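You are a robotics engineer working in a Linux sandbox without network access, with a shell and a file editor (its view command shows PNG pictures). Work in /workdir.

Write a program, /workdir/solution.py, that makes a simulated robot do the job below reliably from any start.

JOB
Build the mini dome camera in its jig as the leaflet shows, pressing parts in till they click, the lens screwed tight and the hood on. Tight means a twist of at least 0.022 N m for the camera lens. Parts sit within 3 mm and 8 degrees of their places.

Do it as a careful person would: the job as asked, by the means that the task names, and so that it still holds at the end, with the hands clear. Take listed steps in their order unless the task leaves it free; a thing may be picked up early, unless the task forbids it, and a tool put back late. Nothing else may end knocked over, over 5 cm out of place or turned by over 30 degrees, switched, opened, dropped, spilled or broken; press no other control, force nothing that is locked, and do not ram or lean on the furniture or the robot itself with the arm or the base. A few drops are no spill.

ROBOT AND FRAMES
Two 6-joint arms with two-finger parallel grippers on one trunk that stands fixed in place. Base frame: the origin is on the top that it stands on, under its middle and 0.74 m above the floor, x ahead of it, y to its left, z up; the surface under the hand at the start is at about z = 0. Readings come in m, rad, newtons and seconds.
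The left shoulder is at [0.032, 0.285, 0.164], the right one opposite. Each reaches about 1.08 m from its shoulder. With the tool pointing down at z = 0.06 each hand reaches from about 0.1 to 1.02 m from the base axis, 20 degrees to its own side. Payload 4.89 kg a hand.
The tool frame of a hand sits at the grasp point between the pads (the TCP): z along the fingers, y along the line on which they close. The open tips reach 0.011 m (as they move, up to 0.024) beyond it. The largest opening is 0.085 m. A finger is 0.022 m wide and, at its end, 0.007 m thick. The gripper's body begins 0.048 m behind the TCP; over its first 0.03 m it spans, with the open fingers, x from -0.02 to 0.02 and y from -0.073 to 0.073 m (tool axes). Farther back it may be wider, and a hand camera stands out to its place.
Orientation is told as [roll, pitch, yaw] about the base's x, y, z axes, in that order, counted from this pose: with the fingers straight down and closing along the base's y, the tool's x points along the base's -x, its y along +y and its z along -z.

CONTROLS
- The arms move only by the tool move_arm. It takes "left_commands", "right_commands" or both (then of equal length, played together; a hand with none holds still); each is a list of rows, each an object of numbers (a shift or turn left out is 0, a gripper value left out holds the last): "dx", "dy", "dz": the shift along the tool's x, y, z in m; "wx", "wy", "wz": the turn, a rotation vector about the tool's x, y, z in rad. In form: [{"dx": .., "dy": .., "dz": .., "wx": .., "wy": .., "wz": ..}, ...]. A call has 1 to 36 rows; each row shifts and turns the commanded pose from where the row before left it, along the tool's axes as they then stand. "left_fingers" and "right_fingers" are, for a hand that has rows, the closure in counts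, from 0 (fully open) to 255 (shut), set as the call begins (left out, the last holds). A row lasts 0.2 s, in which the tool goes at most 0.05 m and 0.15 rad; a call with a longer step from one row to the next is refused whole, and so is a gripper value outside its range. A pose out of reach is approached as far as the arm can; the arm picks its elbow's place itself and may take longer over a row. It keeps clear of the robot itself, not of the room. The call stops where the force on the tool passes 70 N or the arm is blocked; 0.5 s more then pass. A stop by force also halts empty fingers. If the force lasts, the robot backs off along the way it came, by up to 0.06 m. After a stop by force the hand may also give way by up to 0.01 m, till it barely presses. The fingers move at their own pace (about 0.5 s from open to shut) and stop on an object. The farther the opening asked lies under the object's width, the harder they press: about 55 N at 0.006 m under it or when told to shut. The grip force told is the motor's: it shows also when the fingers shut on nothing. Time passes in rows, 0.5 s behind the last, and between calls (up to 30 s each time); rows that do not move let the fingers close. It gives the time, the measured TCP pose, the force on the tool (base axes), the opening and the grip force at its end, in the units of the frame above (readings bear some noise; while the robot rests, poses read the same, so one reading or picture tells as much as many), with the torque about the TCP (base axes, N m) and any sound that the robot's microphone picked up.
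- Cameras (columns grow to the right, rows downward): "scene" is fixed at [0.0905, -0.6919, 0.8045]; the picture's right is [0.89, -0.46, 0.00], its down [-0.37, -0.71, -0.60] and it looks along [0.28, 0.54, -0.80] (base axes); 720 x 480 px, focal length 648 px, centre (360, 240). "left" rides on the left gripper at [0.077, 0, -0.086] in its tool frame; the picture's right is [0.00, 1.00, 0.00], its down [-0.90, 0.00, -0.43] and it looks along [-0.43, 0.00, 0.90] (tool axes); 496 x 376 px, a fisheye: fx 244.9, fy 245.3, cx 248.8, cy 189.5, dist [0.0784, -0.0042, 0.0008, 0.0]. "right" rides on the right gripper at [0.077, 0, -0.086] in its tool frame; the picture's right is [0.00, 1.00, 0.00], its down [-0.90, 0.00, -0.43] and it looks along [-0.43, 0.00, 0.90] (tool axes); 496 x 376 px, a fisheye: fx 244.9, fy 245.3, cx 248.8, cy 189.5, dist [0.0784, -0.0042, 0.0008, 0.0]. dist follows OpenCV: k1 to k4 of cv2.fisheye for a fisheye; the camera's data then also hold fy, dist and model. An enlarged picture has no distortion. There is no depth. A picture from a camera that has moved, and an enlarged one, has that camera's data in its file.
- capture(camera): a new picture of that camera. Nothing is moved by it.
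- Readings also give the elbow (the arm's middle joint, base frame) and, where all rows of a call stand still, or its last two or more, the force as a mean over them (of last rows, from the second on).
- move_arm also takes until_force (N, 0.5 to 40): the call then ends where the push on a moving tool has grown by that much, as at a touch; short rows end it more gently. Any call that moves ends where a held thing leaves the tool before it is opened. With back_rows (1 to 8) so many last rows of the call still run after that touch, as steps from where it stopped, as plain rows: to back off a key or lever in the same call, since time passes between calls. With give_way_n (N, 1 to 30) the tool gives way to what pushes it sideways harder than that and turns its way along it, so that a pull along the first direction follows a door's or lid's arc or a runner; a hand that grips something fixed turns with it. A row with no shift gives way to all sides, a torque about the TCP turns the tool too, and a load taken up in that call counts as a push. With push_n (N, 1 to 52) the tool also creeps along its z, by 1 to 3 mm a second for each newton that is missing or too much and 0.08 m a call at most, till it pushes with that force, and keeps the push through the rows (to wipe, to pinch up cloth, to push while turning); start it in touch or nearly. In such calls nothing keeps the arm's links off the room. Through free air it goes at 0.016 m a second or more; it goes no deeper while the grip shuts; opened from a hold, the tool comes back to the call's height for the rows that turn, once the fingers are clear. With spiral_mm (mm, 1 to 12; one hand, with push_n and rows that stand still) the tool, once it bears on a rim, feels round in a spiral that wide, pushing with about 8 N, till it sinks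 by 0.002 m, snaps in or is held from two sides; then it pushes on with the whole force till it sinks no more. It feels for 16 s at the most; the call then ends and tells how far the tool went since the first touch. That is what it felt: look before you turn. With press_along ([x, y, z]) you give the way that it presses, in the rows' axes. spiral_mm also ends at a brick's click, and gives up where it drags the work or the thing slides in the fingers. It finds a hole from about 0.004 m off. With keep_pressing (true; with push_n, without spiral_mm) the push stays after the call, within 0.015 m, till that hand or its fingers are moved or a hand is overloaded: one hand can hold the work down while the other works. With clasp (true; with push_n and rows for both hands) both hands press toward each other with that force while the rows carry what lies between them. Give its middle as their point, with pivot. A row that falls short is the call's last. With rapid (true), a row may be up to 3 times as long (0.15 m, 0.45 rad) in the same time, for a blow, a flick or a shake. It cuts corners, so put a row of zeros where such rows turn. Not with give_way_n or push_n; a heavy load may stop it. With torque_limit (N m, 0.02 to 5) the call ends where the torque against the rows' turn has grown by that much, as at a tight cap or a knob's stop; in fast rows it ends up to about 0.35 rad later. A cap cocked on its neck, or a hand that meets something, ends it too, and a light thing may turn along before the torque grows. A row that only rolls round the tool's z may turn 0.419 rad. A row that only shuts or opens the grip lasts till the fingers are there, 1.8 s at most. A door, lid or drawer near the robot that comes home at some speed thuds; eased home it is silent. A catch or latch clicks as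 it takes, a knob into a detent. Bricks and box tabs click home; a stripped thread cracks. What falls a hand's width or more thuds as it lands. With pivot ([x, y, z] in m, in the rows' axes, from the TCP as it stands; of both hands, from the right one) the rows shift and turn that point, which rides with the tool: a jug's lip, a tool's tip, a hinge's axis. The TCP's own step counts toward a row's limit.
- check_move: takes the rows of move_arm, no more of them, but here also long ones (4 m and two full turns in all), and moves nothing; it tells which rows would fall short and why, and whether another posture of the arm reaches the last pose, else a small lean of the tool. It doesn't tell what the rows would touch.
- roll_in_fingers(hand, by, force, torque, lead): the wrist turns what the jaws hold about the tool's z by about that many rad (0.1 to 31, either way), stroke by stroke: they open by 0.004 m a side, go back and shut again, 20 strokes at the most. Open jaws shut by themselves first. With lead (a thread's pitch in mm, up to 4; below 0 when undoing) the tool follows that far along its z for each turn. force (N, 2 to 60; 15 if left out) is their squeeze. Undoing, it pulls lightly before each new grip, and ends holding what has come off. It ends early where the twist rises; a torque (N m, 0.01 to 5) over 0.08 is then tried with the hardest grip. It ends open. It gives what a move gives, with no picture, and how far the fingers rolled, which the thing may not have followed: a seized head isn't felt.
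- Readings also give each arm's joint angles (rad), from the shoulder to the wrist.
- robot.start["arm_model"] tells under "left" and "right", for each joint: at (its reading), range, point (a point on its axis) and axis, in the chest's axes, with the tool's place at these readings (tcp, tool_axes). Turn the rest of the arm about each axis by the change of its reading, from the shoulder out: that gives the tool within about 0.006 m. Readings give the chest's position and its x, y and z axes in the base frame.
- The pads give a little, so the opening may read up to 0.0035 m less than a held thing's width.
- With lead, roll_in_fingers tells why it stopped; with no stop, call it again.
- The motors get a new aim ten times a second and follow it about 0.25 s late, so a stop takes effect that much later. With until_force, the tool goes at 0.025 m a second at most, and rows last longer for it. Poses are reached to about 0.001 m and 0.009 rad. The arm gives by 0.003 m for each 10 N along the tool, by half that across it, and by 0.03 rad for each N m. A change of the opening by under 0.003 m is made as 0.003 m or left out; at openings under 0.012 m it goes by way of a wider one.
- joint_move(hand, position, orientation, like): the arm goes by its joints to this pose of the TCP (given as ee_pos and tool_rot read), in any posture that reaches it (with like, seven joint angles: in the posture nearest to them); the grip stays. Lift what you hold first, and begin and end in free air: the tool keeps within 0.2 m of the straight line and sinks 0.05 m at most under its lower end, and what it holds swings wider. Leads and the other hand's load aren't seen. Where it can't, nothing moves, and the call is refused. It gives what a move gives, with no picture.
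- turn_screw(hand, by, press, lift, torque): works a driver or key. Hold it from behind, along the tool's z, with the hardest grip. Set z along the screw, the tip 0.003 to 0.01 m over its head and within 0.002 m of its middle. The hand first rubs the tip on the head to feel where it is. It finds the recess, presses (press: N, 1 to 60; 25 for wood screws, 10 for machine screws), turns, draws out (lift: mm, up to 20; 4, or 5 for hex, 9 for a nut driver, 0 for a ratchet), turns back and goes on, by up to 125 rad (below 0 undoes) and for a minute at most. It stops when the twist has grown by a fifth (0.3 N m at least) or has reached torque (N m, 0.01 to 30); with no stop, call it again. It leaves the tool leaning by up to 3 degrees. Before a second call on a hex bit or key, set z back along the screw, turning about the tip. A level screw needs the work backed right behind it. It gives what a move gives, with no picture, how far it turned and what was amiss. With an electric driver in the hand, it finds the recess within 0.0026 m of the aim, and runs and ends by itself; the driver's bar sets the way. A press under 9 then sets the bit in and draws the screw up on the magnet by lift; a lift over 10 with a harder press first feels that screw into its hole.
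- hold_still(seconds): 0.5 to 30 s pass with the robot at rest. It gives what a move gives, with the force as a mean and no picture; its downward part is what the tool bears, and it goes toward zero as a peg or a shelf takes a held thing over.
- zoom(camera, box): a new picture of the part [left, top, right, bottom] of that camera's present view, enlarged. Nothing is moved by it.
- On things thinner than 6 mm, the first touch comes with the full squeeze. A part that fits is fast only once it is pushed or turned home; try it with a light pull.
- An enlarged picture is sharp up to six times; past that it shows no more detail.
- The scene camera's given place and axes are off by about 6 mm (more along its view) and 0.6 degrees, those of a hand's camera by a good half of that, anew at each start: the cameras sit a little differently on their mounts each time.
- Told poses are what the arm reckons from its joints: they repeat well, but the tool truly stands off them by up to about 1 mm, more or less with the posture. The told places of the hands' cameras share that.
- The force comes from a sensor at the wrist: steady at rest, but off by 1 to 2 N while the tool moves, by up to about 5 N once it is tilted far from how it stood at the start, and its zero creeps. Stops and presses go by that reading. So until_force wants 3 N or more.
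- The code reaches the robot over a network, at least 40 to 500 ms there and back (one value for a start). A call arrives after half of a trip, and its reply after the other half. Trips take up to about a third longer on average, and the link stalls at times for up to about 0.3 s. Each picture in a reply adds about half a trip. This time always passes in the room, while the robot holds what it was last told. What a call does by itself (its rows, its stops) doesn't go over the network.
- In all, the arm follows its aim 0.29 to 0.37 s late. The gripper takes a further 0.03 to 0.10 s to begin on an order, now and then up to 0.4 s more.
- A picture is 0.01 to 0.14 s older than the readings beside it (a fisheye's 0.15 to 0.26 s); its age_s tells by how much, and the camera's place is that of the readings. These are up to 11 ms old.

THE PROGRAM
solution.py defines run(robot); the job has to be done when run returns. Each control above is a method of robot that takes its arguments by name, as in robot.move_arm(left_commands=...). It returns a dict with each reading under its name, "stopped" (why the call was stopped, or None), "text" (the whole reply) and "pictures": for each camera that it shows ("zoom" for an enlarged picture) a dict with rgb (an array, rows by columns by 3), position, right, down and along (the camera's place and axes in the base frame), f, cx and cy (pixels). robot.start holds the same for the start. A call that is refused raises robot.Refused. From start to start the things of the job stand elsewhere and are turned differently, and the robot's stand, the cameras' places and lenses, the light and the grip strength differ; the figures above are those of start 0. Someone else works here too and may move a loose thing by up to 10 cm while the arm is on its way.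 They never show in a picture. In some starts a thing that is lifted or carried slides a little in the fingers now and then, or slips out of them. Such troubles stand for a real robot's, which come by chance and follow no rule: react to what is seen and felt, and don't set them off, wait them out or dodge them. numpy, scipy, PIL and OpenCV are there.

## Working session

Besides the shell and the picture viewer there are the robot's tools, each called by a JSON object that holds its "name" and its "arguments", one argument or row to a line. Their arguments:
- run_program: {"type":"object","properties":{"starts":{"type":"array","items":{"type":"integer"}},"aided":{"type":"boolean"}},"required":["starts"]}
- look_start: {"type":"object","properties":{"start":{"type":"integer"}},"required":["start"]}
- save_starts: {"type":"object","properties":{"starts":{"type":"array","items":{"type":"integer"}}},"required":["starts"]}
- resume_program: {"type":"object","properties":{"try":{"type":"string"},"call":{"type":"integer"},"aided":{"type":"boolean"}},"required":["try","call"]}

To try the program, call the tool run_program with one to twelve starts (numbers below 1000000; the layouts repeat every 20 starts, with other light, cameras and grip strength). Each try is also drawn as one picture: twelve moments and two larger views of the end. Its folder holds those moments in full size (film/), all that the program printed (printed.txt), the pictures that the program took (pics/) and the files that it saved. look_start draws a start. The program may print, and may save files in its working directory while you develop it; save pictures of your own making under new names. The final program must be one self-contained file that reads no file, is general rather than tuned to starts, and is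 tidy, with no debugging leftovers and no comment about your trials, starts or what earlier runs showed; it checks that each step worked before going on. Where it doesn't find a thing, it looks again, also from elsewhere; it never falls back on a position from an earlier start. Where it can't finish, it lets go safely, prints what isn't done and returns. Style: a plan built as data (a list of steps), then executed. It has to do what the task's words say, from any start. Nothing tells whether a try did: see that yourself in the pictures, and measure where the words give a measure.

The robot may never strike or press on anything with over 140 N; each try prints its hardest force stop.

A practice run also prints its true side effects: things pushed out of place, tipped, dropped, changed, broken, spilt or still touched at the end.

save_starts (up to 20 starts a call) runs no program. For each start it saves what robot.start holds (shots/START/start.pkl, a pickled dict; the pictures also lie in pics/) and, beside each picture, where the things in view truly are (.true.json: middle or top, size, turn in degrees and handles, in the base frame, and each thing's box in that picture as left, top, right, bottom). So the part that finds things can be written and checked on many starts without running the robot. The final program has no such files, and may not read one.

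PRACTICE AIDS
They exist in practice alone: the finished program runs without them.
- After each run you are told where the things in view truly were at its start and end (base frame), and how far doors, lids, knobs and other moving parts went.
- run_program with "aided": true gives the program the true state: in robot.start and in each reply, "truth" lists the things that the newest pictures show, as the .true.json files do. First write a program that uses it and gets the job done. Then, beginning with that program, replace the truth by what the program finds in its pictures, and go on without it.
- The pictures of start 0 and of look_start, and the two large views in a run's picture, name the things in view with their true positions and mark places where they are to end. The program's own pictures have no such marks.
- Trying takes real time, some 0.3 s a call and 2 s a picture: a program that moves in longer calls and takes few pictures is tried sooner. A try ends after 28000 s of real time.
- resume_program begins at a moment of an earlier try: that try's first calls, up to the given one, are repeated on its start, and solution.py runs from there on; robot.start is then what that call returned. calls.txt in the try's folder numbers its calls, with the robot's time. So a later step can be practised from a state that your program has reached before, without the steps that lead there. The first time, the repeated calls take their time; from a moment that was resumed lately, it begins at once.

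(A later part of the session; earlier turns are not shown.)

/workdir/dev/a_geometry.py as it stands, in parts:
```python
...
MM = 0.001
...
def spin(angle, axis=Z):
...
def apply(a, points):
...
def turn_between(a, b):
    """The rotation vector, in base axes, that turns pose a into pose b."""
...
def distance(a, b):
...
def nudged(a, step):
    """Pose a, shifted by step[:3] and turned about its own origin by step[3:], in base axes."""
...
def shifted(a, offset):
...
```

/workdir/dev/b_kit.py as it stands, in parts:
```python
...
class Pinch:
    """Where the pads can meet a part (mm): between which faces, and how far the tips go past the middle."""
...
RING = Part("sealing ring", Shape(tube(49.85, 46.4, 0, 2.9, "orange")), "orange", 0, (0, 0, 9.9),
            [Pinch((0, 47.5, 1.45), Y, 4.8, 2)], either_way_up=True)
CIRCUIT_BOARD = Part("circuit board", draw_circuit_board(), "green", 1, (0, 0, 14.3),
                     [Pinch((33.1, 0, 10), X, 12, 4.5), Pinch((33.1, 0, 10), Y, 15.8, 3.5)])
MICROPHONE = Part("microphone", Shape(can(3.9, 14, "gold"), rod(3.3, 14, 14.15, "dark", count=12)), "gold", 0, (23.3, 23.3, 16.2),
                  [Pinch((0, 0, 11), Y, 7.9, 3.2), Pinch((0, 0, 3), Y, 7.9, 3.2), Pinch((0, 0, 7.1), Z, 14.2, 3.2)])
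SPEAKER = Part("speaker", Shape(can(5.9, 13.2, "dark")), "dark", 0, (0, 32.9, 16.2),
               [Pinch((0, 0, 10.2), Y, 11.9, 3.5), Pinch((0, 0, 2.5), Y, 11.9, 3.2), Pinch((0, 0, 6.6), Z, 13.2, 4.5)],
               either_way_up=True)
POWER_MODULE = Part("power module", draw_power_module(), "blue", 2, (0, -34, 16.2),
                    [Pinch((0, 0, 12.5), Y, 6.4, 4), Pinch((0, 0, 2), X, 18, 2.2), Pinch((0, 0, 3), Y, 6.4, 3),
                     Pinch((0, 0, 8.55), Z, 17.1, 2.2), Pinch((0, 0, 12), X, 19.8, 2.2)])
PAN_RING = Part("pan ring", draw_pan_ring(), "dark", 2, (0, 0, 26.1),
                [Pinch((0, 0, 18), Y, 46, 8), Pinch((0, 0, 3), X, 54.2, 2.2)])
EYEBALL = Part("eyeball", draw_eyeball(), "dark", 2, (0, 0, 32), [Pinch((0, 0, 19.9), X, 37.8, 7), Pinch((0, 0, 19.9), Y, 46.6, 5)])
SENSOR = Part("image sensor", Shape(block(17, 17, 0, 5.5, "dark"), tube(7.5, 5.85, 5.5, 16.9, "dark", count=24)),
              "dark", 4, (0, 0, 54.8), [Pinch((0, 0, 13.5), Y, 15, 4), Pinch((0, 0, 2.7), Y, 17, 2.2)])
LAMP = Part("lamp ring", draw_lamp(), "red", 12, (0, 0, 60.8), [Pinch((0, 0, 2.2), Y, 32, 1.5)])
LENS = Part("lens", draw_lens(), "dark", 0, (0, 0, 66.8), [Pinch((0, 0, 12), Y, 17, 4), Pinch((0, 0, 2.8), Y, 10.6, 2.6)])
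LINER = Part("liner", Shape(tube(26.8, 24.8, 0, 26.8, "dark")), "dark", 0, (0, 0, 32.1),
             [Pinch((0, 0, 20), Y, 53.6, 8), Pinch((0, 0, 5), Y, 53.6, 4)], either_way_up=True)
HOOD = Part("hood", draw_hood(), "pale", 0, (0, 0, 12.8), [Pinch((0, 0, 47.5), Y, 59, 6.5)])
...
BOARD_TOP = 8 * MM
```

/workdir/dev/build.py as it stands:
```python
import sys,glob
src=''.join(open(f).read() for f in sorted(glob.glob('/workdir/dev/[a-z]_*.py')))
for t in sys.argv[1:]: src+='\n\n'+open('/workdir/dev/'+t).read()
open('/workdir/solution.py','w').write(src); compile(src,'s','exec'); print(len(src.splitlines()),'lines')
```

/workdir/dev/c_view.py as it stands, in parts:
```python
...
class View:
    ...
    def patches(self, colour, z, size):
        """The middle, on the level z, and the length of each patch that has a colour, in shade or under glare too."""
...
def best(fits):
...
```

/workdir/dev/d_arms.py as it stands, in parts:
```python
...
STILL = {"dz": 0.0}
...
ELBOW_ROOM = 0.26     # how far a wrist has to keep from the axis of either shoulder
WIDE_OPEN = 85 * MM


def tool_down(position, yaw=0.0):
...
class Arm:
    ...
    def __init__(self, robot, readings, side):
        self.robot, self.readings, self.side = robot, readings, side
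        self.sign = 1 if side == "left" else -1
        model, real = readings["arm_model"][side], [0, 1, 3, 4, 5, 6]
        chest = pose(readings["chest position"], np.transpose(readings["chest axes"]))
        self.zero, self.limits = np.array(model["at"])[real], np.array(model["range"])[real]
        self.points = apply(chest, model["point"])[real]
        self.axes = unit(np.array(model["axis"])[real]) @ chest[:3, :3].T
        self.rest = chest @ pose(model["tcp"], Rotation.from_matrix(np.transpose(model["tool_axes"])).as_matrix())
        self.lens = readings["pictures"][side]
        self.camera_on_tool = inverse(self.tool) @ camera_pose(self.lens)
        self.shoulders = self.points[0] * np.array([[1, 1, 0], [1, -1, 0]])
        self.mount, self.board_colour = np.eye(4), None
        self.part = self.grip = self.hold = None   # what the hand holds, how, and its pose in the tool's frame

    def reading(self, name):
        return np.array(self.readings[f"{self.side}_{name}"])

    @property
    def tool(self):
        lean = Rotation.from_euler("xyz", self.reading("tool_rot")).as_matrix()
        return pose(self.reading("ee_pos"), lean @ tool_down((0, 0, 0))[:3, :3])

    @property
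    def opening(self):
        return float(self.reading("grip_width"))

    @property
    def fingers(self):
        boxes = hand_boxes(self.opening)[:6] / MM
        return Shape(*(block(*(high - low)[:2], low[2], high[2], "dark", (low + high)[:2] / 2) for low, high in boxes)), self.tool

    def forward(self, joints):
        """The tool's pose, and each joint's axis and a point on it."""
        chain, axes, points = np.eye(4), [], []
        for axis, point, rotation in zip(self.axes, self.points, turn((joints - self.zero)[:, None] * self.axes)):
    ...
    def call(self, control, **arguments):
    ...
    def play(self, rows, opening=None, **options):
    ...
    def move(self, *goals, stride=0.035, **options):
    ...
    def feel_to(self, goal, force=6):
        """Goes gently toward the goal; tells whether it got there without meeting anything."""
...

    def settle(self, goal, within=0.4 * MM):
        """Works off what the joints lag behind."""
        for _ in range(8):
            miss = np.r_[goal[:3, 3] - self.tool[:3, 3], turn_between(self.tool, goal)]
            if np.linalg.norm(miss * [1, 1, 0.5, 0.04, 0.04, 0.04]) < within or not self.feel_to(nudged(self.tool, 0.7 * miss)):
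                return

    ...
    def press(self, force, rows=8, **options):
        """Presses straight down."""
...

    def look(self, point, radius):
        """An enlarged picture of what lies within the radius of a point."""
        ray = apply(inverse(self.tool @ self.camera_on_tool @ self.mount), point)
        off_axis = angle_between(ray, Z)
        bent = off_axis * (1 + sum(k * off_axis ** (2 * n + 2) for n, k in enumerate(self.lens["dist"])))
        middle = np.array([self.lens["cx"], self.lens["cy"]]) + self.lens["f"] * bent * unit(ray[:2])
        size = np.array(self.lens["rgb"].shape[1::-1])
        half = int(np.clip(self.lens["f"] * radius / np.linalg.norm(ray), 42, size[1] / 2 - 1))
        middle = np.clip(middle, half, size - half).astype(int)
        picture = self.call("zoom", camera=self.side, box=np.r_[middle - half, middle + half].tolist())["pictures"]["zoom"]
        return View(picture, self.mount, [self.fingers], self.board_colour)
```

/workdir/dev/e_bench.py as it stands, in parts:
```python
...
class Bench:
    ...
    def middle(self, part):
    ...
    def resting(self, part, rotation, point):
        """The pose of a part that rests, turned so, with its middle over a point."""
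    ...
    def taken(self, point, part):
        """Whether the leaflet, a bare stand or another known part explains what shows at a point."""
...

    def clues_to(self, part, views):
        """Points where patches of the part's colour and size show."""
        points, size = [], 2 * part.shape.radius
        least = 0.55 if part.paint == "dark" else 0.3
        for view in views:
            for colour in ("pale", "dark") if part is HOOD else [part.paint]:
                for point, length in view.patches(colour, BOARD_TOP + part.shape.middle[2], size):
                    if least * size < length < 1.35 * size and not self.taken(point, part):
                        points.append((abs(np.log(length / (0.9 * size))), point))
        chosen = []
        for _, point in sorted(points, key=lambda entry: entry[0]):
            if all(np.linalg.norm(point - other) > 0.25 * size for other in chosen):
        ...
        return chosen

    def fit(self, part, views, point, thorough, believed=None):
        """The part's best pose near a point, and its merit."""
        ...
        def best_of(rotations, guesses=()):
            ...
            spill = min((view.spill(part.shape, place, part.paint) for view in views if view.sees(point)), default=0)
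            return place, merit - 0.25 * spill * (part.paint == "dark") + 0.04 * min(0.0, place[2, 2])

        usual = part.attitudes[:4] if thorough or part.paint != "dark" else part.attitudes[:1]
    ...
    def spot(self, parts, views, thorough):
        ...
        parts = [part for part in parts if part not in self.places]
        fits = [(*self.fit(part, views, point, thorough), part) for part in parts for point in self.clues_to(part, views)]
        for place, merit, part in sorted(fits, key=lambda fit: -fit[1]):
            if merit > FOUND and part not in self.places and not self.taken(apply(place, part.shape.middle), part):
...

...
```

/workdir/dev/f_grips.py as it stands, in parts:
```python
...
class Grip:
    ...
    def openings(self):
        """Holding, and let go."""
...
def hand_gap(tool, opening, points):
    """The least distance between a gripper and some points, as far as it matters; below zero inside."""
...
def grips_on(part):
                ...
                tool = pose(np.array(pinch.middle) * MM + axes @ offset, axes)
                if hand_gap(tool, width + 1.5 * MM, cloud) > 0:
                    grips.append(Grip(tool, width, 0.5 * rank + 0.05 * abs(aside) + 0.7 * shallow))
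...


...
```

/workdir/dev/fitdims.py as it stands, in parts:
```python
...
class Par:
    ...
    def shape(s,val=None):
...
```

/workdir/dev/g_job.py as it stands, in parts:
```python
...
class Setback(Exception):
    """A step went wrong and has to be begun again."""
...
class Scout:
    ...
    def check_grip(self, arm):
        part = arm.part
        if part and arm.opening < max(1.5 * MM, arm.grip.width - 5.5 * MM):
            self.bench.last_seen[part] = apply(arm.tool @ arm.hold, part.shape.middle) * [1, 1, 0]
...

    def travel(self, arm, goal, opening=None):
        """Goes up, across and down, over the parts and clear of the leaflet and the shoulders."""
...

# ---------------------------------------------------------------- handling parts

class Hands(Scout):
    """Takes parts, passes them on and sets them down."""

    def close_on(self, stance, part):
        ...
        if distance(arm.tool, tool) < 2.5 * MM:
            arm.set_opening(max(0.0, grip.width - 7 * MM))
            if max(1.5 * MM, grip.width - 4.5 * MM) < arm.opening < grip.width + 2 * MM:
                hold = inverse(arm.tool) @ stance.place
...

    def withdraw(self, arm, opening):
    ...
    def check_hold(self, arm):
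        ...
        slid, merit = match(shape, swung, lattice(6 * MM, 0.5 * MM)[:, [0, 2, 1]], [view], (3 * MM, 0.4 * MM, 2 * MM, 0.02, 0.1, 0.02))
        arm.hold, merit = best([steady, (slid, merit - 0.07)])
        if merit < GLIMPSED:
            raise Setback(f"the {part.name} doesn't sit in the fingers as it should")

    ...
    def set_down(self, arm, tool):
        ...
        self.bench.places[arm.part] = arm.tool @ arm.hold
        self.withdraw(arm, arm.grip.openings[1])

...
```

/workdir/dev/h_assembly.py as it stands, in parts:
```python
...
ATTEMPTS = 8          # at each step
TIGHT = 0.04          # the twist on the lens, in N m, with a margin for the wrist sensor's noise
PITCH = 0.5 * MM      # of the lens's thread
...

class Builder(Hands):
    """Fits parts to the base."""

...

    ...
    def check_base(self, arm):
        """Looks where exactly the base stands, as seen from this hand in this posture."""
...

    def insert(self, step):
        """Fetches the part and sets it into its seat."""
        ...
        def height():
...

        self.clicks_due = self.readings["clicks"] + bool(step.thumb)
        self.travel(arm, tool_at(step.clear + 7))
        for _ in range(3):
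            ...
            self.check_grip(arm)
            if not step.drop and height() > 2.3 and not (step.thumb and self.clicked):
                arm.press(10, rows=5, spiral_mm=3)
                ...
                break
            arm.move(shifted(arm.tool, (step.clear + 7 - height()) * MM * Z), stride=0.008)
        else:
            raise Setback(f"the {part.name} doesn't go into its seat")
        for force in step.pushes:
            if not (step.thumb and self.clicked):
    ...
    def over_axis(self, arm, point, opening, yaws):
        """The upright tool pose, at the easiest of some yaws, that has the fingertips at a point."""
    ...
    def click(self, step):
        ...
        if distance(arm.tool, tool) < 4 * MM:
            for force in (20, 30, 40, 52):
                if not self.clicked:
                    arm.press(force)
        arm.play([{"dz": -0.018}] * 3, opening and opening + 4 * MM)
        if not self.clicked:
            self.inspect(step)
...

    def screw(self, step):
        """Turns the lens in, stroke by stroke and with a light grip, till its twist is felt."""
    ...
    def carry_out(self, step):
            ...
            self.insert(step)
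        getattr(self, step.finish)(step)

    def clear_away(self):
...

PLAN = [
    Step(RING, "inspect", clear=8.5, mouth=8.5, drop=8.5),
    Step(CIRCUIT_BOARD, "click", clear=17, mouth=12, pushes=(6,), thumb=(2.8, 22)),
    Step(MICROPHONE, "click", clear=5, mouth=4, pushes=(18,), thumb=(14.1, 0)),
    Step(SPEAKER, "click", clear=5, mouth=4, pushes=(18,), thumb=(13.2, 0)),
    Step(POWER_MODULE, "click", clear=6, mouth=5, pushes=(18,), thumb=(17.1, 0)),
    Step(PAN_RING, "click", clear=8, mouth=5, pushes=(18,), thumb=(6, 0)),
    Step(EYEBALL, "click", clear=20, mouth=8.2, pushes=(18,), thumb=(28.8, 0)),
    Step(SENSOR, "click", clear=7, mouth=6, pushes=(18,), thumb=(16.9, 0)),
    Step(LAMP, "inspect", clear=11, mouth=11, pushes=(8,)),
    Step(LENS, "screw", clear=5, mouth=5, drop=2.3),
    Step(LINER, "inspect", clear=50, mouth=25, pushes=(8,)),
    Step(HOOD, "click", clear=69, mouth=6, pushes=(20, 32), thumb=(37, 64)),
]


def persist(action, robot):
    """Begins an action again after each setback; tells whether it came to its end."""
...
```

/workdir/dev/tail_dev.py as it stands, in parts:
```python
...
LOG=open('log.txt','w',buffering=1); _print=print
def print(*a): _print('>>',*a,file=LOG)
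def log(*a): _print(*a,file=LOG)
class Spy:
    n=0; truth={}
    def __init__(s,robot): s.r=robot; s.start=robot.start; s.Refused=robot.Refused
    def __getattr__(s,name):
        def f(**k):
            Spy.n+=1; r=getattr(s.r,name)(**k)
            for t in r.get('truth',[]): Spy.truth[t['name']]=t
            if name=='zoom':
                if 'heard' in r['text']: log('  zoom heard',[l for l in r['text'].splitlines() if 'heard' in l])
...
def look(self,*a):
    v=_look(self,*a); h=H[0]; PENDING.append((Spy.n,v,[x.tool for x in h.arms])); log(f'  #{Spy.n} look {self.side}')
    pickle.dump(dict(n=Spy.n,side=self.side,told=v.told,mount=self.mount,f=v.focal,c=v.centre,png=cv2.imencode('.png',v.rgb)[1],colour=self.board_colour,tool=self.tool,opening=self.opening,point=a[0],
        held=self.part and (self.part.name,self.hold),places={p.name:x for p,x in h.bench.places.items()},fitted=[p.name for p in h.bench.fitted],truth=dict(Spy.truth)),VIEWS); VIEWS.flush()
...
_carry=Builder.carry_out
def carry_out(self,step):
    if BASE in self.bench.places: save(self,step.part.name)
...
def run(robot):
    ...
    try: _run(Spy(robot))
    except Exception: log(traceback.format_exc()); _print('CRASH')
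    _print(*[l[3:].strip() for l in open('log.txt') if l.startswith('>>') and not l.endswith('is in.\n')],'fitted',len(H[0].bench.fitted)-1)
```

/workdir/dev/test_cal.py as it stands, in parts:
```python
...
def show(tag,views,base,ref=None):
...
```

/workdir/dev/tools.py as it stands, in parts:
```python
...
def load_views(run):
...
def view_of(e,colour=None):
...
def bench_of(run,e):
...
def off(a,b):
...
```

```bash
cd /workdir/dev; python3 - <<'EOF'
import re
def sub(f,a,b,n=1):
    s=open(f).read(); assert s.count(a)>=1,(f,a); assert n!=1 or s.count(a)==1,(f,a); open(f,'w').write(s.replace(a,b))
def between(f,a,b,new):
    s=open(f).read(); i=s.index(a); j=s.index(b,i); open(f,'w').write(s[:i]+new+s[j:])
open('ed.py','w').write('''def sub(f,a,b,n=1):
    s=open(f).read(); assert s.count(a)>=1,(f,a); assert n!=1 or s.count(a)==1,(f,a); open(f,'w').write(s.replace(a,b))
def between(f,a,b,new):
    s=open(f).read(); i=s.index(a); j=s.index(b,i); open(f,'w').write(s[:i]+new+s[j:])
''')
sub('b_kit.py','[Pinch((0, 0, 2.2), Y, 32, 1.5)])','[Pinch((0, 0, 2.2), Y, 32, 3.7), Pinch((0, 0, 2.2), Y, 32, 1.6)])')
sub('f_grips.py','if hand_gap(tool, width + 1.5 * MM, cloud) > 0:','if pinch.depth - shallow >= 0.9 and hand_gap(tool, width + 1.5 * MM, cloud) > 0:')
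sub('e_bench.py','''            return place, merit - 0.25 * spill * (part.paint == "dark") + 0.04 * min(0.0, place[2, 2])
''','''            sunk = (self.resting(part, place[:3, :3], apply(place, part.shape.middle)) - place)[2, 3] / MM
            doubts = 0.25 * spill * (part.paint == "dark") + 0.08 * np.clip(sunk - 1, 0, 1) + 0.04 * max(0.0, -place[2, 2])
            return place, merit - doubts
''')
sub('d_arms.py','WIDE_OPEN = 85 * MM\n','WIDE_OPEN = 85 * MM\nGIVE = MM * np.array([0.1, 0.1, 0.28])   # of an arm, for each newton across and along the tool\n')
sub('d_arms.py','''        self.part = self.grip = self.hold = None''','''        self.unloaded = np.zeros(3)                # what the wrist's force reads in free air
        self.part = self.grip = self.hold = None''')
sub('d_arms.py','''    @property
    def fingers(self):''','''    @property
    def gripping(self):
        return self.opening > 1.5 * MM and self.reading("gripper_force") > 5

    @property
    def twist(self):
        return self.reading("ft_torque")[2]

    @property
    def fingers(self):''')
between('d_arms.py','    def settle(','    def look(','''    def settle(self, goal):
        """Sways about a goal in free air, less and less, so that no joint sticks short of it."""
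        aim = goal
        for _ in range(3):
            self.move(*(shifted(aim, np.full(3, sway * MM)) for sway in (1.3, -1.1, 0.9, -0.7, 0.5, -0.3, 0)), until_force=8)
            miss = np.r_[goal[:3, 3] - self.tool[:3, 3], turn_between(self.tool, goal)]
            if np.linalg.norm(miss * [1, 1, 0.5, 0.04, 0.04, 0.04]) < 0.4 * MM:
                break
            aim = nudged(self.tool, 0.8 * miss)
        self.unloaded = self.reading("contact_force")

    def set_opening(self, opening):
        self.play([STILL] * 3, max(0.0, opening))

    def bear(self, force, roll=0.0):
        """Shifts the tool so that it bears down with about this force and not sideways; it may roll clockwise meanwhile."""
        excess = self.reading("contact_force") - self.unloaded - force * Z
        self.move(nudged(self.tool, np.r_[GIVE * np.maximum(excess, -10), -roll * Z]))

    def feel_round(self):
        """Feels in a spiral for a hole below."""
        self.play([STILL] * 5, push_n=10, spiral_mm=3, press_along=(-self.tool[2, :3]).tolist())

    def twist_at_rest(self):
        return np.mean([self.call("hold_still", seconds=0.5)[f"{self.side}_ft_torque"][2] for _ in range(4)])

''')
sub('g_job.py','if part and arm.opening < max(1.5 * MM, arm.grip.width - 5.5 * MM):','if part and not arm.gripping:')
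sub('g_job.py','''            arm.set_opening(max(0.0, grip.width - 7 * MM))
            if max(1.5 * MM, grip.width - 4.5 * MM) < arm.opening < grip.width + 2 * MM:''','''            arm.set_opening(grip.width - LIGHT)
            if arm.gripping and arm.opening < grip.width + 2 * MM:''')
sub('g_job.py','''# ---------------------------------------------------------------- handling parts
''','''# ---------------------------------------------------------------- handling parts

LIGHT, FIRM = 3.3 * MM, 7 * MM    # grips, by how far the fingers aim under a part's width

''')
sub('g_job.py','''        arm.hold, merit = best([steady, (slid, merit - 0.07)])
''','''        arm.hold, merit = (slid, merit) if merit > max(0.65, steady[1] + 0.07) else steady
''')
between('h_assembly.py','TIGHT = 0.04','class Builder','''TIGHT = 0.022         # the twist on the lens, in N m


@dataclass(frozen=True)
class Step:
    """How a part goes in. Heights are in mm above its seat."""
    part: Part
    then: tuple           # the Builder's methods that check it and make it fast
    clear: float          # above this height it can touch nothing
    mouth: float          # here it enters what guides it
    inside: float = 2.3   # below this height it has surely done so
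    drop: float = 0.0     # it is let go here, as the fingers can't follow it farther
    push: float = 0.0     # the force, in N, with which it is pushed home in the grip
    clicks: bool = True
    thumb: tuple = ()     # the height, and the opening, at which fingertips can press on it


''')
sub('h_assembly.py','''        self.clicks_due = self.readings["clicks"] + bool(step.thumb)
''','''        def inside(margin=0.0):
            return height() < step.inside + margin or (step.clicks and self.clicked)

        self.clicks_due = self.readings["clicks"] + step.clicks
        if step.push > 5:
            arm.set_opening(arm.grip.width - FIRM)
''')
between('h_assembly.py','            if not step.drop and height()','            arm.move(shifted(arm.tool, (step.clear','''            if step.push and not inside():
                arm.feel_round()
            if inside(0.6):
                break
''')
between('h_assembly.py','        for force in step.pushes:','        self.withdraw(arm, arm.grip.openings[1])','''        if step.push:
            self.press(arm, step.push, step.clicks)
''')
sub('h_assembly.py','''    def insert(self, step):''','''    def press(self, arm, most, till_click=True):
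        """Presses down ever harder till it clicks, the force is reached or the fingers slide; then eases off."""
        start = arm.tool
        for force in [*range(9, int(most), 5), most, most]:
            if (till_click and self.clicked) or distance(arm.tool, start) > 4 * MM:
                break
            arm.bear(force)
        for _ in range(2):
            arm.bear(1)

    def insert(self, step):''')
sub('h_assembly.py','''            for force in (20, 30, 40, 52):
                if not self.clicked:
                    arm.press(force)
        arm.play([{"dz": -0.018}] * 3, opening and opening + 4 * MM)
''','''            self.press(arm, 56)
        arm.play([{"dz": -0.018}] * 3)
''')
between('h_assembly.py','    def screw(','    def carry_out','''    def stroke(self, arm, push):
        """Turns what the fingers hold bit by bit, more slowly once it resists; tells whether it is tight."""
        idle, turned, twist, surplus = arm.twist_at_rest(), 0.0, 0.0, 0.0
        while turned < 1.35 and surplus < 2.4 * TIGHT:
            roll = 0.045 if twist > 0.9 * TIGHT else 0.138
            arm.bear(push, roll)
            turned, twist = turned + roll, arm.twist - idle
            surplus = max(0.0, surplus + twist - TIGHT)
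        return surplus >= 2.4 * TIGHT

    def screw(self, step):
        """Turns the lens in with a light grip, bearing on it so that the base doesn't turn along."""
        arm, width = self.fitter, step.part.pinches[0].width * MM
        level = self.over_axis(arm, apply(self.bench.places[step.part], 5.3 * MM * Z), width, np.arange(-1.5, 1.6, 0.25))
        start, loose, tight = level @ spin(-0.7), width + 8 * MM, False
        self.travel(arm, shifted(start, 20 * MM * Z), loose)
        self.check_base(arm)
        start[:2, 3] = self.bench.places[step.part][:2, 3]
        arm.feel_to(shifted(start, 3 * MM * Z))
        arm.settle(shifted(start, 3 * MM * Z))
        for number in range(24):
            arm.feel_to(start)
            arm.set_opening(width - 2.5 * MM)
            if not arm.gripping:
                break
            tight = self.stroke(arm, push=7 if number else 0)
            if tight:
                break
            arm.set_opening(loose)
            start[:2, 3] = arm.tool[:2, 3]
            arm.move(shifted(arm.tool, 3 * MM * Z), shifted(start, 3 * MM * Z))
        self.withdraw(arm, loose)
        if not tight:
            raise Setback(f"the {step.part.name} doesn't get tight")

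''')
sub('h_assembly.py','''        getattr(self, step.finish)(step)
''','''        for action in step.then:
            getattr(self, action)(step)
''')
between('h_assembly.py','PLAN = [','def persist','''PLAN = [
    Step(RING, ("inspect",), clear=8.5, mouth=8.5, inside=9.4, drop=8.5, clicks=False),
    Step(CIRCUIT_BOARD, ("click",), clear=17, mouth=12, push=6, thumb=(2.8, 22)),
    Step(MICROPHONE, ("click",), clear=5, mouth=4, push=18, thumb=(14.1, 0)),
    Step(SPEAKER, ("click",), clear=5, mouth=4, push=18, thumb=(13.2, 0)),
    Step(POWER_MODULE, ("click",), clear=6, mouth=5, push=18, thumb=(17.1, 0)),
    Step(PAN_RING, ("click",), clear=8, mouth=5, push=18, thumb=(6, 0)),
    Step(EYEBALL, ("click",), clear=20, mouth=8.2, push=18, thumb=(28.8, 0)),
    Step(SENSOR, ("click",), clear=7, mouth=6, push=18, thumb=(16.9, 0)),
    Step(LAMP, ("inspect", "click"), clear=11, mouth=11, inside=6, drop=1.8, push=2, clicks=False, thumb=(10.9, 0)),
    Step(LENS, ("inspect", "screw", "click"), clear=5, mouth=5, inside=3.2, drop=2.3, clicks=False, thumb=(15.6, 0)),
    Step(LINER, ("inspect", "click"), clear=50, mouth=25, push=8, clicks=False, thumb=(50.3, 0)),
    Step(HOOD, ("click",), clear=69, mouth=6, push=32, thumb=(37, 64)),
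]


''')
# dev harness
sub('tail_dev.py',"png=cv2.imencode('.png',v.rgb)[1]","png=cv2.imencode('.jpg',v.rgb,[1,97,cv2.IMWRITE_JPEG_SAMPLING_FACTOR,cv2.IMWRITE_JPEG_SAMPLING_FACTOR_444])[1]")
sub('tail_dev.py',"            Spy.n+=1; r=getattr(s.r,name)(**k)\n","            Spy.n+=1; r=getattr(s.r,name)(**k)\n            if r.get('clock',0)>s.start['clock']+2200 or len(SET)>7: raise KeyboardInterrupt\n")
sub('tail_dev.py',"def print(*a): _print('>>',*a,file=LOG)","SET=[]\ndef print(*a):\n    _print('>>',*a,file=LOG)\n    if a[0].startswith('Setback'): SET.append(a)")
sub('tail_dev.py',"    except Exception: log","    except KeyboardInterrupt: _print('WATCHDOG')\n    except Exception: log")
EOF
python3 build.py tail_dev.py; python3 names.py
```

```text
1868 lines
unused __getattr__
unused json
```

```bash
cd /workdir/dev; cat test_survey.py | cut -c1-220; ls -d ../runs/008* ../runs/006*; ls ../runs/026_start201/ov | head -30 | tr '\n' ' '; python3 lg.py 026_start201 | grep -n "module" | head -8 | cut -c1-200
```

```text
from tools import *
MO=pickle.load(open('mounts008.pkl','rb'))
for s in map(int,sys.argv[1:]):
    D=load(f'../runs/008_start{s}/data.pkl'); T=next(d for d in D if d['tag']=='calib')['truth']; t0=time.time()
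    ref={h:board_colour([d['pic']['rgb'] for d in D if d['hand']==h and d['tag']=='survey']) for h in('left','right')}
    for d in D: d['v']=View(d['pic'],np.eye(4),fingers(d['tool'],d['opening']),ref[d['hand']])
    S=[d['v'] for d in D if d['tag']=='survey']; b=Bench(); base,m=b.find_base(S); txt=f'{s} base {m:.2f} {time.time()-t0:.0f}s'
    for h in ref:
        mount,base2,su=fit_mount([d['v'] for d in D if d['tag']=='calib' and d['hand']==h],base)
        txt+=f' {h} {su:.2f} dm {((mount-MO[s][h])[:3,3]*1000).round(1)}'
        for d in D:
            if d['hand']==h: d['v'].camera=d['v'].told@mount
    b.places[BASE]=base2; b.find_fixtures(S)
    print(txt,'leaf',((apply(b.leaflet,[0.094,0,0])-T['dome leaflet']['centre'])[:2]*1000).round(),'yaw',turn_between(np.eye(4),b.board)[2].round(4))
    txt=''
    t0=time.time()
    for g in LOOK_ALIKES: b.spot(g,S,False)
    miss=[p.name for g in LOOK_ALIKES for p in g if p not in b.places]; txt+=f'{time.time()-t0:.0f}s miss {miss}'
    for g in LOOK_ALIKES:
        if [p for p in g if p not in b.places]: b.spot([p for p in g if p not in b.places],S,True)
    PARTS=[p for g in LOOK_ALIKES for p in g]; txt+=f' {time.time()-t0:.0f}s'
    for p in PARTS:
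        e=np.linalg.norm(apply(b.places[p],p.shape.middle)-T[NAME[p]]['centre'])*1000 if p in b.places else -1
        if e>5 or e<0: txt+=f" {p.name} {e:.0f}!!"
    print('  ',txt); txt=''
    for p in PARTS:
        ds=[d for d in D if d['tag']==NAME[p]]
        if len(ds)<2: continue
        vs=[d['v'] for d in ds]; t0=time.time(); t=ds[-1]['truth'][NAME[p]]; pts=b.clues_to(p,vs); pl,m=b.fit(p,vs,np.array(t['centre'])+[.003,-.002,0],True)
        e=-1 if pl is None else np.linalg.norm(apply(pl,p.shape.middle)-t['centre'])*1000
        if m<0.66 or e>1.7 or not pts or abs(np.degrees(angle_between(pl[:3,2],Z))-t.get('tilt',0))>2.5: txt+=f" {p.name}[{len(pts)}] {m:.2f} {e:.1f} t{0 if pl is None else np.degrees(angle_between(pl[:3,2],Z)):.0f}/{t.g
    print('  ',txt)
../runs/006_start1
../runs/006_start12
../runs/006_start16
../runs/006_start2
../runs/008_start100
../runs/008_start103
../runs/008_start106
../runs/008_start108
../runs/008_start110
../runs/008_start111
../runs/008_start112
../runs/008_start116
../runs/008_start117
../runs/008_start118
0003.jpg 0004.jpg 0006.jpg 0007.jpg 0010.jpg 0011.jpg 0013.jpg 0014.jpg 0016.jpg 0017.jpg 0019.jpg 0021.jpg 0023.jpg 0025.jpg 0028.jpg 0030.jpg 0032.jpg 0034.jpg 0036.jpg 0038.jpg 0040.jpg 0054.jpg 0055.jpg 0064.jpg 0066.jpg 0068.jpg 0070.jpg 0072.jpg 0086.jpg 0087.jpg 4:34:missing ['power module']
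63:175:CHECKPOINT power module 175
64:175:INSERT power module
65:175:SEARCH power module
66:198:SEARCH power module
67:218:>> Setback: the power module is nowhere to be seen.
68:218:CHECKPOINT power module 218
69:218:INSERT power module
```

```bash
cd /workdir/dev; python3 - <<'EOF'
from ed import *
sub('e_bench.py','''    def clues_to(self, part, views):
        """Points where patches of the part's colour and size show."""
        points, size = [], 2 * part.shape.radius
        least = 0.55 if part.paint == "dark" else 0.3
        for view in views:
            for colour in ("pale", "dark") if part is HOOD else [part.paint]:
                for point, length in view.patches(colour, BOARD_TOP + part.shape.middle[2], size):
                    if least * size < length < 1.35 * size and not self.taken(point, part):
                        points.append((abs(np.log(length / (0.9 * size))), point))
''','''    def clues_to(self, part, views, thorough=True):
        """Points where patches of the part's colour, or of its dark end, show in its size."""
        points, size = [], 2 * part.shape.radius
        colours = [part.paint] + ["dark"] * (part is HOOD or (thorough and part is POWER_MODULE))
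        for view, colour in product(views, colours):
            least = 0.55 if colour == "dark" and part is not HOOD else 0.3
            for point, length in view.patches(colour, BOARD_TOP + part.shape.middle[2], size):
                if least * size < length < 1.35 * size and not self.taken(point, part):
                    points.append((abs(np.log(length / (0.9 * size))), point))
''')
sub('e_bench.py','''        fits = [(*self.fit(part, views, point, thorough), part) for part in parts for point in self.clues_to(part, views)]''','''        fits = [(*self.fit(part, views, point, thorough), part)
                for part in parts for point in self.clues_to(part, views, thorough)]''')
EOF
python3 build.py tail_dev.py; export OMP_NUM_THREADS=1 OPENBLAS_NUM_THREADS=1; (python3 test_survey.py 100 103 106 108 110 > /tmp/s1.txt 2>&1 &  python3 test_survey.py 111 112 116 117 118 > /tmp/s2.txt 2>&1; wait); cat /tmp/s1.txt /tmp/s2.txt | cut -c1-200
```

```text
1869 lines
100 base 0.87 1s left 0.80 dm [-0.1  0.   0.1] right 0.84 dm [ 0.1 -0.   0. ] leaf [-2.  0.] yaw 0.0008
   16s miss [] 16s
    eyeball[0] 0.60 1.0 t1/0 4s;
103 base 0.86 1s left 0.80 dm [-0.   0.1 -0.2] right 0.79 dm [-0.  -0.2  0.2] leaf [-1.  0.] yaw 0.0016
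   16s miss [] 16s
    liner[0] 0.75 1.5 t0/0 0s; eyeball[2] 0.64 1.3 t1/0 4s;
106 base 0.80 1s left 0.82 dm [ 0.1  0.  -0.1] right 0.85 dm [ 0.1 -0.1  0.2] leaf [-1.  0.] yaw 0.0001
   20s miss [] 20s sealing ring 7!!
    eyeball[2] 0.64 0.9 t1/0 4s; image sensor[3] 0.77 1.8 t1/0 1s; lens[2] 0.72 1.1 t3/0 1s;
108 base 0.84 1s left 0.83 dm [-0.1  0.  -0. ] right 0.81 dm [0.  0.1 0.1] leaf [-3.  0.] yaw 0.0001
   11s miss [] 11s
    eyeball[2] 0.64 1.1 t1/0 4s;
110 base 0.85 1s left 0.84 dm [-0.2  0.1 -0.1] right 0.84 dm [-0.  -0.1  0.1] leaf [-2.  8.] yaw -0.0005
   10s miss [] 10s
   
111 base 0.86 1s left 0.83 dm [-0.1  0.1 -0. ] right 0.84 dm [ 0.1 -0.   0.1] leaf [-2. -1.] yaw -0.0007
   14s miss [] 14s pan ring 5!!
    pan ring[1] 0.60 1.5 t9/14 1s;
112 base 0.81 1s left 0.79 dm [-0.   0.1 -0. ] right 0.82 dm [-0.  -0.2  0.2] leaf [-2.  9.] yaw 0.0002
   25s miss ['eyeball'] 56s
    eyeball[2] 0.58 0.8 t50/50 4s; lens[2] 0.62 0.8 t3/0 1s; speaker[2] 0.66 1.2 t1/0 1s;
116 base 0.69 2s left 0.84 dm [-0.  -0.7  2.2] right 0.83 dm [-0.1 -0.   0.1] leaf [-2.  0.] yaw -0.0003
   11s miss ['liner'] 14s liner 9!! pan ring 7!! eyeball 7!!
    power module[2] 0.55 4.7 t94/97 1s; pan ring[1] 0.54 1.9 t17/16 1s; speaker[1] 0.72 1.0 t3/0 1s;
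117 base 0.82 1s left 0.83 dm [ 0.1 -0.   0.1] right 0.80 dm [0.1 0.  0.1] leaf [-3. -1.] yaw -0.0013
   13s miss [] 13s
    eyeball[1] 0.62 0.6 t1/0 4s;
118 base 0.84 1s left 0.81 dm [ 0.2 -0.1  0.3] right 0.82 dm [-0.1  0.2 -0.1] leaf [-2.  6.] yaw 0.0004
   12s miss ['microphone', 'liner'] 14s microphone -1!!
    microphone[1] 0.67 2.4 t91/90 1s; eyeball[1] 0.63 0.8 t1/0 4s;
```

{"name": "run_program", "arguments": {
  "starts": [221,222,216,212,200],
  "aided": true
}}

```text
start 221: the program ran to its end; ended at 1346 s after 723 calls; force stops 0; side effects: none; picture: runs/028_start221/film.png
truly, at the start (base frame, m): sealing ring middle [0.37, 0.265, 0.018], turned -90.0 degrees; infrared lamp ring middle [0.35, -0.2, 0.021], turned -90.0 degrees; dome liner middle [0.426, -0.344, 0.022], turned 57.0 degrees; round circuit board middle [0.407, 0.095, 0.021], turned 7.0 degrees; power module middle [0.463, 0.239, 0.009], turned 3.0 degrees; speaker middle [0.295, -0.176, 0.015], turned 162.0 degrees; microphone middle [0.295, 0.177, 0.012], turned -137.0 degrees; pan ring middle [0.434, -0.255, 0.024], turned 179.0 degrees; camera eyeball middle [0.264, -0.287, 0.022], turned 36.0 degrees; image sensor middle [0.377, -0.142, 0.017], turned 90.0 degrees; camera lens middle [0.438, -0.099, 0.016], turned 81.0 degrees; mini dome hood middle [0.39, -0.02, 0.047], turned -90.0 degrees; dome leaflet middle [0.57, -0.02, 0.133], turned -90.0 degrees; teal t-shirt middle [0.321, 0.664, 0.046], its own corners (two of the hem, then the upper outer ends) [[0.364, 0.762, 0.002], [0.345, 0.73, 0.001], [0.281, 0.76, 0.031], [0.296, 0.76, 0.004]], the middle of its top edge [0.3, 0.605, 0.079], 12% lying open; dome kit board middle [0.305, -0.02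, 0.011], turned -90.0 degrees; mini dome base middle [0.252, -0.02, 0.024], turned -90.0 degrees
truly, at the end (base frame, m): sealing ring middle [0.245, -0.019, 0.02], turned -104.0 degrees; infrared lamp ring middle [0.246, -0.02, 0.072], turned -157.0 degrees; dome liner middle [0.246, -0.02, 0.054], turned 92.0 degrees; round circuit board middle [0.246, -0.02, 0.029], turned -97.0 degrees; power module middle [0.241, -0.053, 0.032], turned -97.0 degrees; speaker middle [0.25, 0.013, 0.03], turned 148.0 degrees; microphone middle [0.272, 0.001, 0.031], turned -172.0 degrees; pan ring middle [0.246, -0.02, 0.05], turned 83.0 degrees; camera eyeball middle [0.246, -0.02, 0.055], turned 83.0 degrees; image sensor middle [0.246, -0.019, 0.072], turned 83.0 degrees; camera lens middle [0.246, -0.019, 0.082], turned 75.0 degrees; mini dome hood middle [0.246, -0.02, 0.06], turned -93.0 degrees
Setback: the sealing ring slipped out of the fingers. fitted 12

start 222: the program ran to its end; ended at 1439 s after 747 calls; force stops 0; side effects: none; picture: runs/028_start222/film.png
truly, at the start (base frame, m): sealing ring middle [0.42, 0.212, 0.027], turned -90.0 degrees; infrared lamp ring middle [0.4, -0.25, 0.021], turned -90.0 degrees; dome liner middle [0.322, -0.388, 0.022], turned 75.0 degrees; round circuit board middle [0.409, 0.129, 0.023], turned -169.0 degrees; power module middle [0.387, 0.304, 0.003], turned -11.0 degrees; speaker middle [0.52, 0.218, 0.007], turned 123.0 degrees; microphone middle [0.296, 0.191, 0.012], turned -29.0 degrees; pan ring middle [0.444, -0.417, 0.024], turned -172.0 degrees; camera eyeball middle [0.334, -0.253, 0.022], turned -153.0 degrees; image sensor middle [0.482, -0.144, 0.017], turned 178.0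 degrees; camera lens middle [0.438, -0.16, 0.016], turned 62.0 degrees; mini dome hood middle [0.44, -0.07, 0.047], turned -90.0 degrees; dome leaflet middle [0.62, -0.073, 0.133], turned -90.0 degrees; dome kit board middle [0.355, -0.07, 0.011], turned -90.0 degrees; teal t-shirt middle [0.371, 0.614, 0.046], its own corners (two of the hem, then the upper outer ends) [[0.414, 0.712, 0.002], [0.395, 0.68, 0.001], [0.331, 0.71, 0.031], [0.346, 0.71, 0.004]], the middle of its top edge [0.35, 0.555, 0.079], 12% lying open; mini dome base middle [0.302, -0.07, 0.024], turned -90.0 degrees
truly, at the end (base frame, m): sealing ring middle [0.296, -0.07, 0.02], turned -6.0 degrees; infrared lamp ring middle [0.296, -0.07, 0.072], turned -119.0 degrees; dome liner middle [0.296, -0.07, 0.054], turned 118.0 degrees; round circuit board middle [0.296, -0.07, 0.029], turned -89.0 degrees; power module middle [0.296, -0.104, 0.032], turned -89.0 degrees; speaker middle [0.295, -0.037, 0.03], turned 134.0 degrees; microphone middle [0.319, -0.046, 0.031], turned 165.0 degrees; pan ring middle [0.296, -0.07, 0.05], turned -89.0 degrees; camera eyeball middle [0.296, -0.07, 0.055], turned -89.0 degrees; image sensor middle [0.296, -0.07, 0.072], turned -179.0 degrees; camera lens middle [0.296, -0.07, 0.082], turned 65.0 degrees; mini dome hood middle [0.296, -0.07, 0.06], turned -91.0 degrees
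fitted 12

start 216: the program ran to its end; ended at 1072 s after 451 calls; force stops 0; side effects: none; picture: runs/028_start216/film.png
truly, at the start (base frame, m): sealing ring middle [0.42, 0.312, 0.028], turned -91.0 degrees; infrared lamp ring middle [0.4, -0.15, 0.021], turned -90.0 degrees; dome liner middle [0.305, -0.095, 0.022], turned -42.0 degrees; round circuit board middle [0.429, 0.233, 0.023], turned 50.0 degrees; power module middle [0.373, 0.397, 0.008], turned 90.0 degrees; speaker middle [0.311, 0.352, 0.015], turned -70.0 degrees; microphone middle [0.309, 0.296, 0.012], turned 159.0 degrees; pan ring middle [0.36, -0.336, 0.022], turned 175.0 degrees; camera eyeball middle [0.526, -0.261, 0.015], turned -68.0 degrees; image sensor middle [0.476, -0.065, 0.017], turned 101.0 degrees; camera lens middle [0.483, -0.097, 0.016], turned -179.0 degrees; mini dome hood middle [0.44, 0.03, 0.047], turned -90.0 degrees; dome leaflet middle [0.62, 0.03, 0.133], turned -90.0 degrees; dome kit board middle [0.355, 0.03, 0.011], turned -90.0 degrees; mini dome base middle [0.302, 0.03, 0.024], turned -90.0 degrees; teal t-shirt middle [0.371, 0.714, 0.046], its own corners (two of the hem, then the upper outer ends) [[0.414, 0.812, 0.002], [0.395, 0.78, 0.001], [0.331, 0.81, 0.031], [0.346, 0.81, 0.004]], the middle of its top edge [0.35, 0.655, 0.079], 12% lying open
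truly, at the end (base frame, m): sealing ring middle [0.296, 0.03, 0.02], turned -96.0 degrees; infrared lamp ring middle [0.4, -0.15, 0.021], turned -90.0 degrees; dome liner middle [0.305, -0.095, 0.022], turned -42.0 degrees; round circuit board middle [0.296, 0.03, 0.029], turned -89.0 degrees; power module middle [0.296, -0.004, 0.032], turned 91.0 degrees; speaker middle [0.295, 0.063, 0.03], turned -75.0 degrees; microphone middle [0.319, 0.054, 0.031], turned -131.0 degrees; pan ring middle [0.296, 0.03, 0.05], turned -89.0 degrees; camera eyeball middle [0.526, -0.261, 0.015], turned -68.0 degrees; image sensor middle [0.476, -0.065, 0.017], turned 101.0 degrees; camera lens middle [0.483, -0.097, 0.016], turned -179.0 degrees; mini dome hood middle [0.44, 0.03, 0.047], turned -90.0 degrees
WATCHDOG
Setback: the microphone doesn't lie in its seat. Setback: the fingers didn't get round the power module. Setback: the power module doesn't sit in the fingers as it should. Setback: the left arm didn't get through. Setback: the left arm didn't get through. Setback: the left arm didn't get through. Setback: the left arm didn't get through. Setback: the left arm didn't get through. fitted 6

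start 212: the program ran to its end; ended at 529 s after 174 calls; force stops 0; side effects: none; picture: runs/028_start212/film.png
truly, at the start (base frame, m): sealing ring middle [0.37, 0.115, 0.018], turned -90.0 degrees; infrared lamp ring middle [0.35, -0.35, 0.021], turned -90.0 degrees; dome liner middle [0.325, -0.48, 0.022], turned -81.0 degrees; round circuit board middle [0.37, -0.02, 0.025], turned -70.0 degrees; power module middle [0.252, -0.322, 0.011], turned 98.0 degrees; speaker middle [0.242, -0.002, 0.015], turned -135.0 degrees; microphone middle [0.278, -0.24, 0.012], turned -150.0 degrees; pan ring middle [0.242, -0.491, 0.024], turned -16.0 degrees; camera eyeball middle [0.399, -0.556, 0.015], turned 139.0 degrees; image sensor middle [0.425, -0.372, 0.017], turned 64.0 degrees; camera lens middle [0.432, -0.305, 0.016], turned -63.0 degrees; mini dome hood middle [0.39, -0.17, 0.047], turned -90.0 degrees; dome leaflet middle [0.575, -0.122, 0.133], turned -89.0 degrees; dome kit board middle [0.305, -0.17, 0.011], turned -90.0 degrees; mini dome base middle [0.252, -0.17, 0.024], turned -90.0 degrees
truly, at the end (base frame, m): sealing ring middle [0.245, -0.17, 0.02], turned -97.0 degrees; infrared lamp ring middle [0.35, -0.35, 0.021], turned -90.0 degrees; dome liner middle [0.325, -0.48, 0.022], turned -81.0 degrees; round circuit board middle [0.245, -0.17, 0.029], turned -90.0 degrees; power module middle [0.252, -0.322, 0.011], turned 98.0 degrees; speaker middle [0.242, -0.002, 0.015], turned -135.0 degrees; microphone middle [0.198, -0.289, 0.012], turned -67.0 degrees; pan ring middle [0.242, -0.491, 0.024], turned -16.0 degrees; camera eyeball middle [0.399, -0.556, 0.015], turned 139.0 degrees; image sensor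 middle [0.425, -0.372, 0.017], turned 64.0 degrees; camera lens middle [0.432, -0.305, 0.016], turned -63.0 degrees; mini dome hood middle [0.39, -0.17, 0.047], turned -90.0 degrees
WATCHDOG
Setback: the fingers didn't get round the microphone. Setback: the left arm didn't get through. Setback: the left arm didn't get through. Setback: the left arm didn't get through. Setback: the left arm didn't get through. Setback: the left arm didn't get through. Setback: the left arm didn't get through. Setback: the left arm didn't get through. Not done: microphone, speaker, power module, pan ring, eyeball, image sensor, lamp ring, lens, liner, hood fitted 2

start 200: the program ran to its end; ended at 1736 s after 844 calls; force stops 0; side effects: none; picture: runs/028_start200/film.png
truly, at the start (base frame, m): sealing ring middle [0.37, 0.165, 0.018], turned -90.0 degrees; infrared lamp ring middle [0.35, -0.3, 0.021], turned -90.0 degrees; dome liner middle [0.207, -0.402, 0.022], turned -11.0 degrees; round circuit board middle [0.37, 0.03, 0.025], turned -70.0 degrees; power module middle [0.286, 0.027, 0.011], turned -129.0 degrees; speaker middle [0.446, 0.152, 0.015], turned -68.0 degrees; microphone middle [0.232, 0.214, 0.012], turned 84.0 degrees; pan ring middle [0.276, -0.233, 0.024], turned 28.0 degrees; camera eyeball middle [0.331, -0.401, 0.022], turned -95.0 degrees; image sensor middle [0.407, -0.239, 0.017], turned 89.0 degrees; camera lens middle [0.439, -0.205, 0.016], turned 151.0 degrees; mini dome hood middle [0.39, -0.12, 0.047], turned -90.0 degrees; dome leaflet middle [0.574, -0.107, 0.133], turned -89.0 degrees; dome kit board middle [0.305, -0.12, 0.011], turned -90.0 degrees; mini dome base middle [0.252, -0.12, 0.024], turned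 -90.0 degrees
truly, at the end (base frame, m): sealing ring middle [0.245, -0.12, 0.02], turned -113.0 degrees; infrared lamp ring middle [0.245, -0.12, 0.072], turned 6.0 degrees; dome liner middle [0.244, -0.119, 0.054], turned -62.0 degrees; round circuit board middle [0.245, -0.12, 0.029], turned -83.0 degrees; power module middle [0.249, -0.153, 0.032], turned 96.0 degrees; speaker middle [0.241, -0.087, 0.03], turned -109.0 degrees; microphone middle [0.265, -0.094, 0.031], turned -158.0 degrees; pan ring middle [0.245, -0.12, 0.05], turned 96.0 degrees; camera eyeball middle [0.245, -0.12, 0.055], turned 96.0 degrees; image sensor middle [0.245, -0.119, 0.072], turned 96.0 degrees; camera lens middle [0.245, -0.119, 0.082], turned 166.0 degrees; mini dome hood middle [0.245, -0.12, 0.06], turned -91.0 degrees
Setback: the power module doesn't sit in the fingers as it should. Setback: the power module doesn't sit in the fingers as it should. Setback: the power module doesn't sit in the fingers as it should. Setback: the power module doesn't sit in the fingers as it should. Setback: the pan ring slipped out of the fingers. fitted 12
```

```bash
cd /workdir
for r in 221 200 222; do python3 dev/lg.py 028_start$r | grep TRUE | sed 's/TRUE //; s/(\[[^]]*\],/(/g' | tr '\n' ';' | cut -c1-700; echo; done; python3 dev/lg.py 028_start212 100 180 | cut -c1-260 | head -50
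```

```text
77:sealing ring (-96.0,0) base (-90,0);120:circuit board (-90,0) base (-90,0);160:microphone (-165.0,0) base (-90,0);190:speaker (156.0,0) base (-90,0);240:power module (-90,0) base (-90,0);283:pan ring (90,0) base (-90,0);313:eyeball (90,0) base (-90,0);339:image sensor (90,0) base (-90,0);371:lamp ring (-150,0) base (-90,0);665:lens (75.0,0) base (-97.0,0);695:liner (92.0,0) base (-97.0,0);722:hood (-93.0,0) base (-97.0,0);

61:sealing ring (-118.0,0) base (-90,0);107:circuit board (-88.0,0) base (-90,0);145:microphone (-162.0,0) base (-90,0);173:speaker (-113.0,0) base (-90,0);302:power module (92.0,0) base (-90,0);362:pan ring (93.0,0) base (-90,0);408:eyeball (92.0,0) base (-90,0);433:image sensor (92.0,0) base (-90,0);464:lamp ring (4.0,0) base (-86.0,0);766:lens (166.0,0) base (-86.0,0);813:liner (-62.0,0) base (-86.0,0);843:hood (-91.0,0) base (-86.0,0);

83:sealing ring (-7.0,0) base (-90,0);125:circuit board (-90,0) base (-90,0);163:microphone (164.0,0) base (-90,0);191:speaker (133.0,0) base (-89.0,0);250:power module (-88.0,0) base (-88.0,0);298:pan ring (-88.0,0) base (-88.0,0);341:eyeball (-88.0,0) base (-88.0,0);369:image sensor (-179.0,0) base (-89.0,0);400:lamp ring (-119.0,0) base (-89.0,0);686:lens (65.0,0) base (-89.0,0);717:liner (118.0,0) base (-89.0,0);746:hood (-91.0,0) base (-89.0,0);

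#102 247s r 3  p[245.6,-170.2,47.7] F[-4.4,-3.3,26.6] Tz0.01 w20.9 g2 || heard: snap
105:TRUE circuit board ([245.0,-170,29.0],-90,0) base ([252.0,-170,24.0],-90,0)
105:>> The circuit board is in.
105:CHECKPOINT microphone 105
105:INSERT microphone
105:IDENTIFY microphone
109:fit microphone ([278.4,-241.0,12.0],[0.91,0.42,0]) 0.79 truth ([278.0,-241.0,12.0],-65.0,90)
109:TAKE microphone right w8 c0.9 tilt0
111:take match microphone [0.1,-0.2,0] [0,0,0.4] 0.8
117:>> Setback: the fingers didn't get round the microphone.
117:CHECKPOINT microphone 117
117:INSERT microphone
117:IDENTIFY microphone
121:fit microphone ([270.8,-238.8,19.3],[-0.25,-0.35,0.9]) 0.08 truth ([198.0,-289.0,12.0],-67.0,90)
121:SEARCH microphone
125:IDENTIFY microphone
129:fit microphone ([198.4,-289.4,12.0],[0.92,0.39,0]) 0.8 truth ([198.0,-289.0,12.0],-67.0,90)
129:TAKE microphone left w14 c2.2 tilt30
131:>> Setback: the left arm didn't get through.
131:CHECKPOINT microphone 131
131:INSERT microphone
131:IDENTIFY microphone
136:fit microphone ([198.3,-289.5,12.1],[0.92,0.39,0.01]) 0.75 truth ([198.0,-289.0,12.0],-67.0,90)
136:TAKE microphone left w14 c2.2 tilt30
138:>> Setback: the left arm didn't get through.
138:CHECKPOINT microphone 138
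138:INSERT microphone
138:IDENTIFY microphone
143:fit microphone ([198.4,-289.3,11.8],[0.92,0.39,0]) 0.81 truth ([198.0,-289.0,12.0],-67.0,90)
143:TAKE microphone left w14 c2.2 tilt30
145:>> Setback: the left arm didn't get through.
145:CHECKPOINT microphone 145
145:INSERT microphone
145:IDENTIFY microphone
150:fit microphone ([198.5,-289.4,12.5],[0.92,0.39,0]) 0.78 truth ([198.0,-289.0,12.0],-67.0,90)
150:TAKE microphone left w14 c2.2 tilt30
152:>> Setback: the left arm didn't get through.
152:CHECKPOINT microphone 152
152:INSERT microphone
152:IDENTIFY microphone
157:fit microphone ([198.3,-289.5,11.7],[0.92,0.39,-0.01]) 0.8 truth ([198.0,-289.0,12.0],-67.0,90)
157:TAKE microphone left w14 c2.2 tilt30
159:>> Setback: the left arm didn't get through.
159:CHECKPOINT microphone 159
159:INSERT microphone
159:IDENTIFY microphone
164:fit microphone ([198.2,-289.5,11.6],[0.92,0.39,0]) 0.77 truth ([198.0,-289.0,12.0],-67.0,90)
164:TAKE microphone left w14 c2.2 tilt30
166:>> Setback: the left arm didn't get through.
166:CHECKPOINT microphone 166
```

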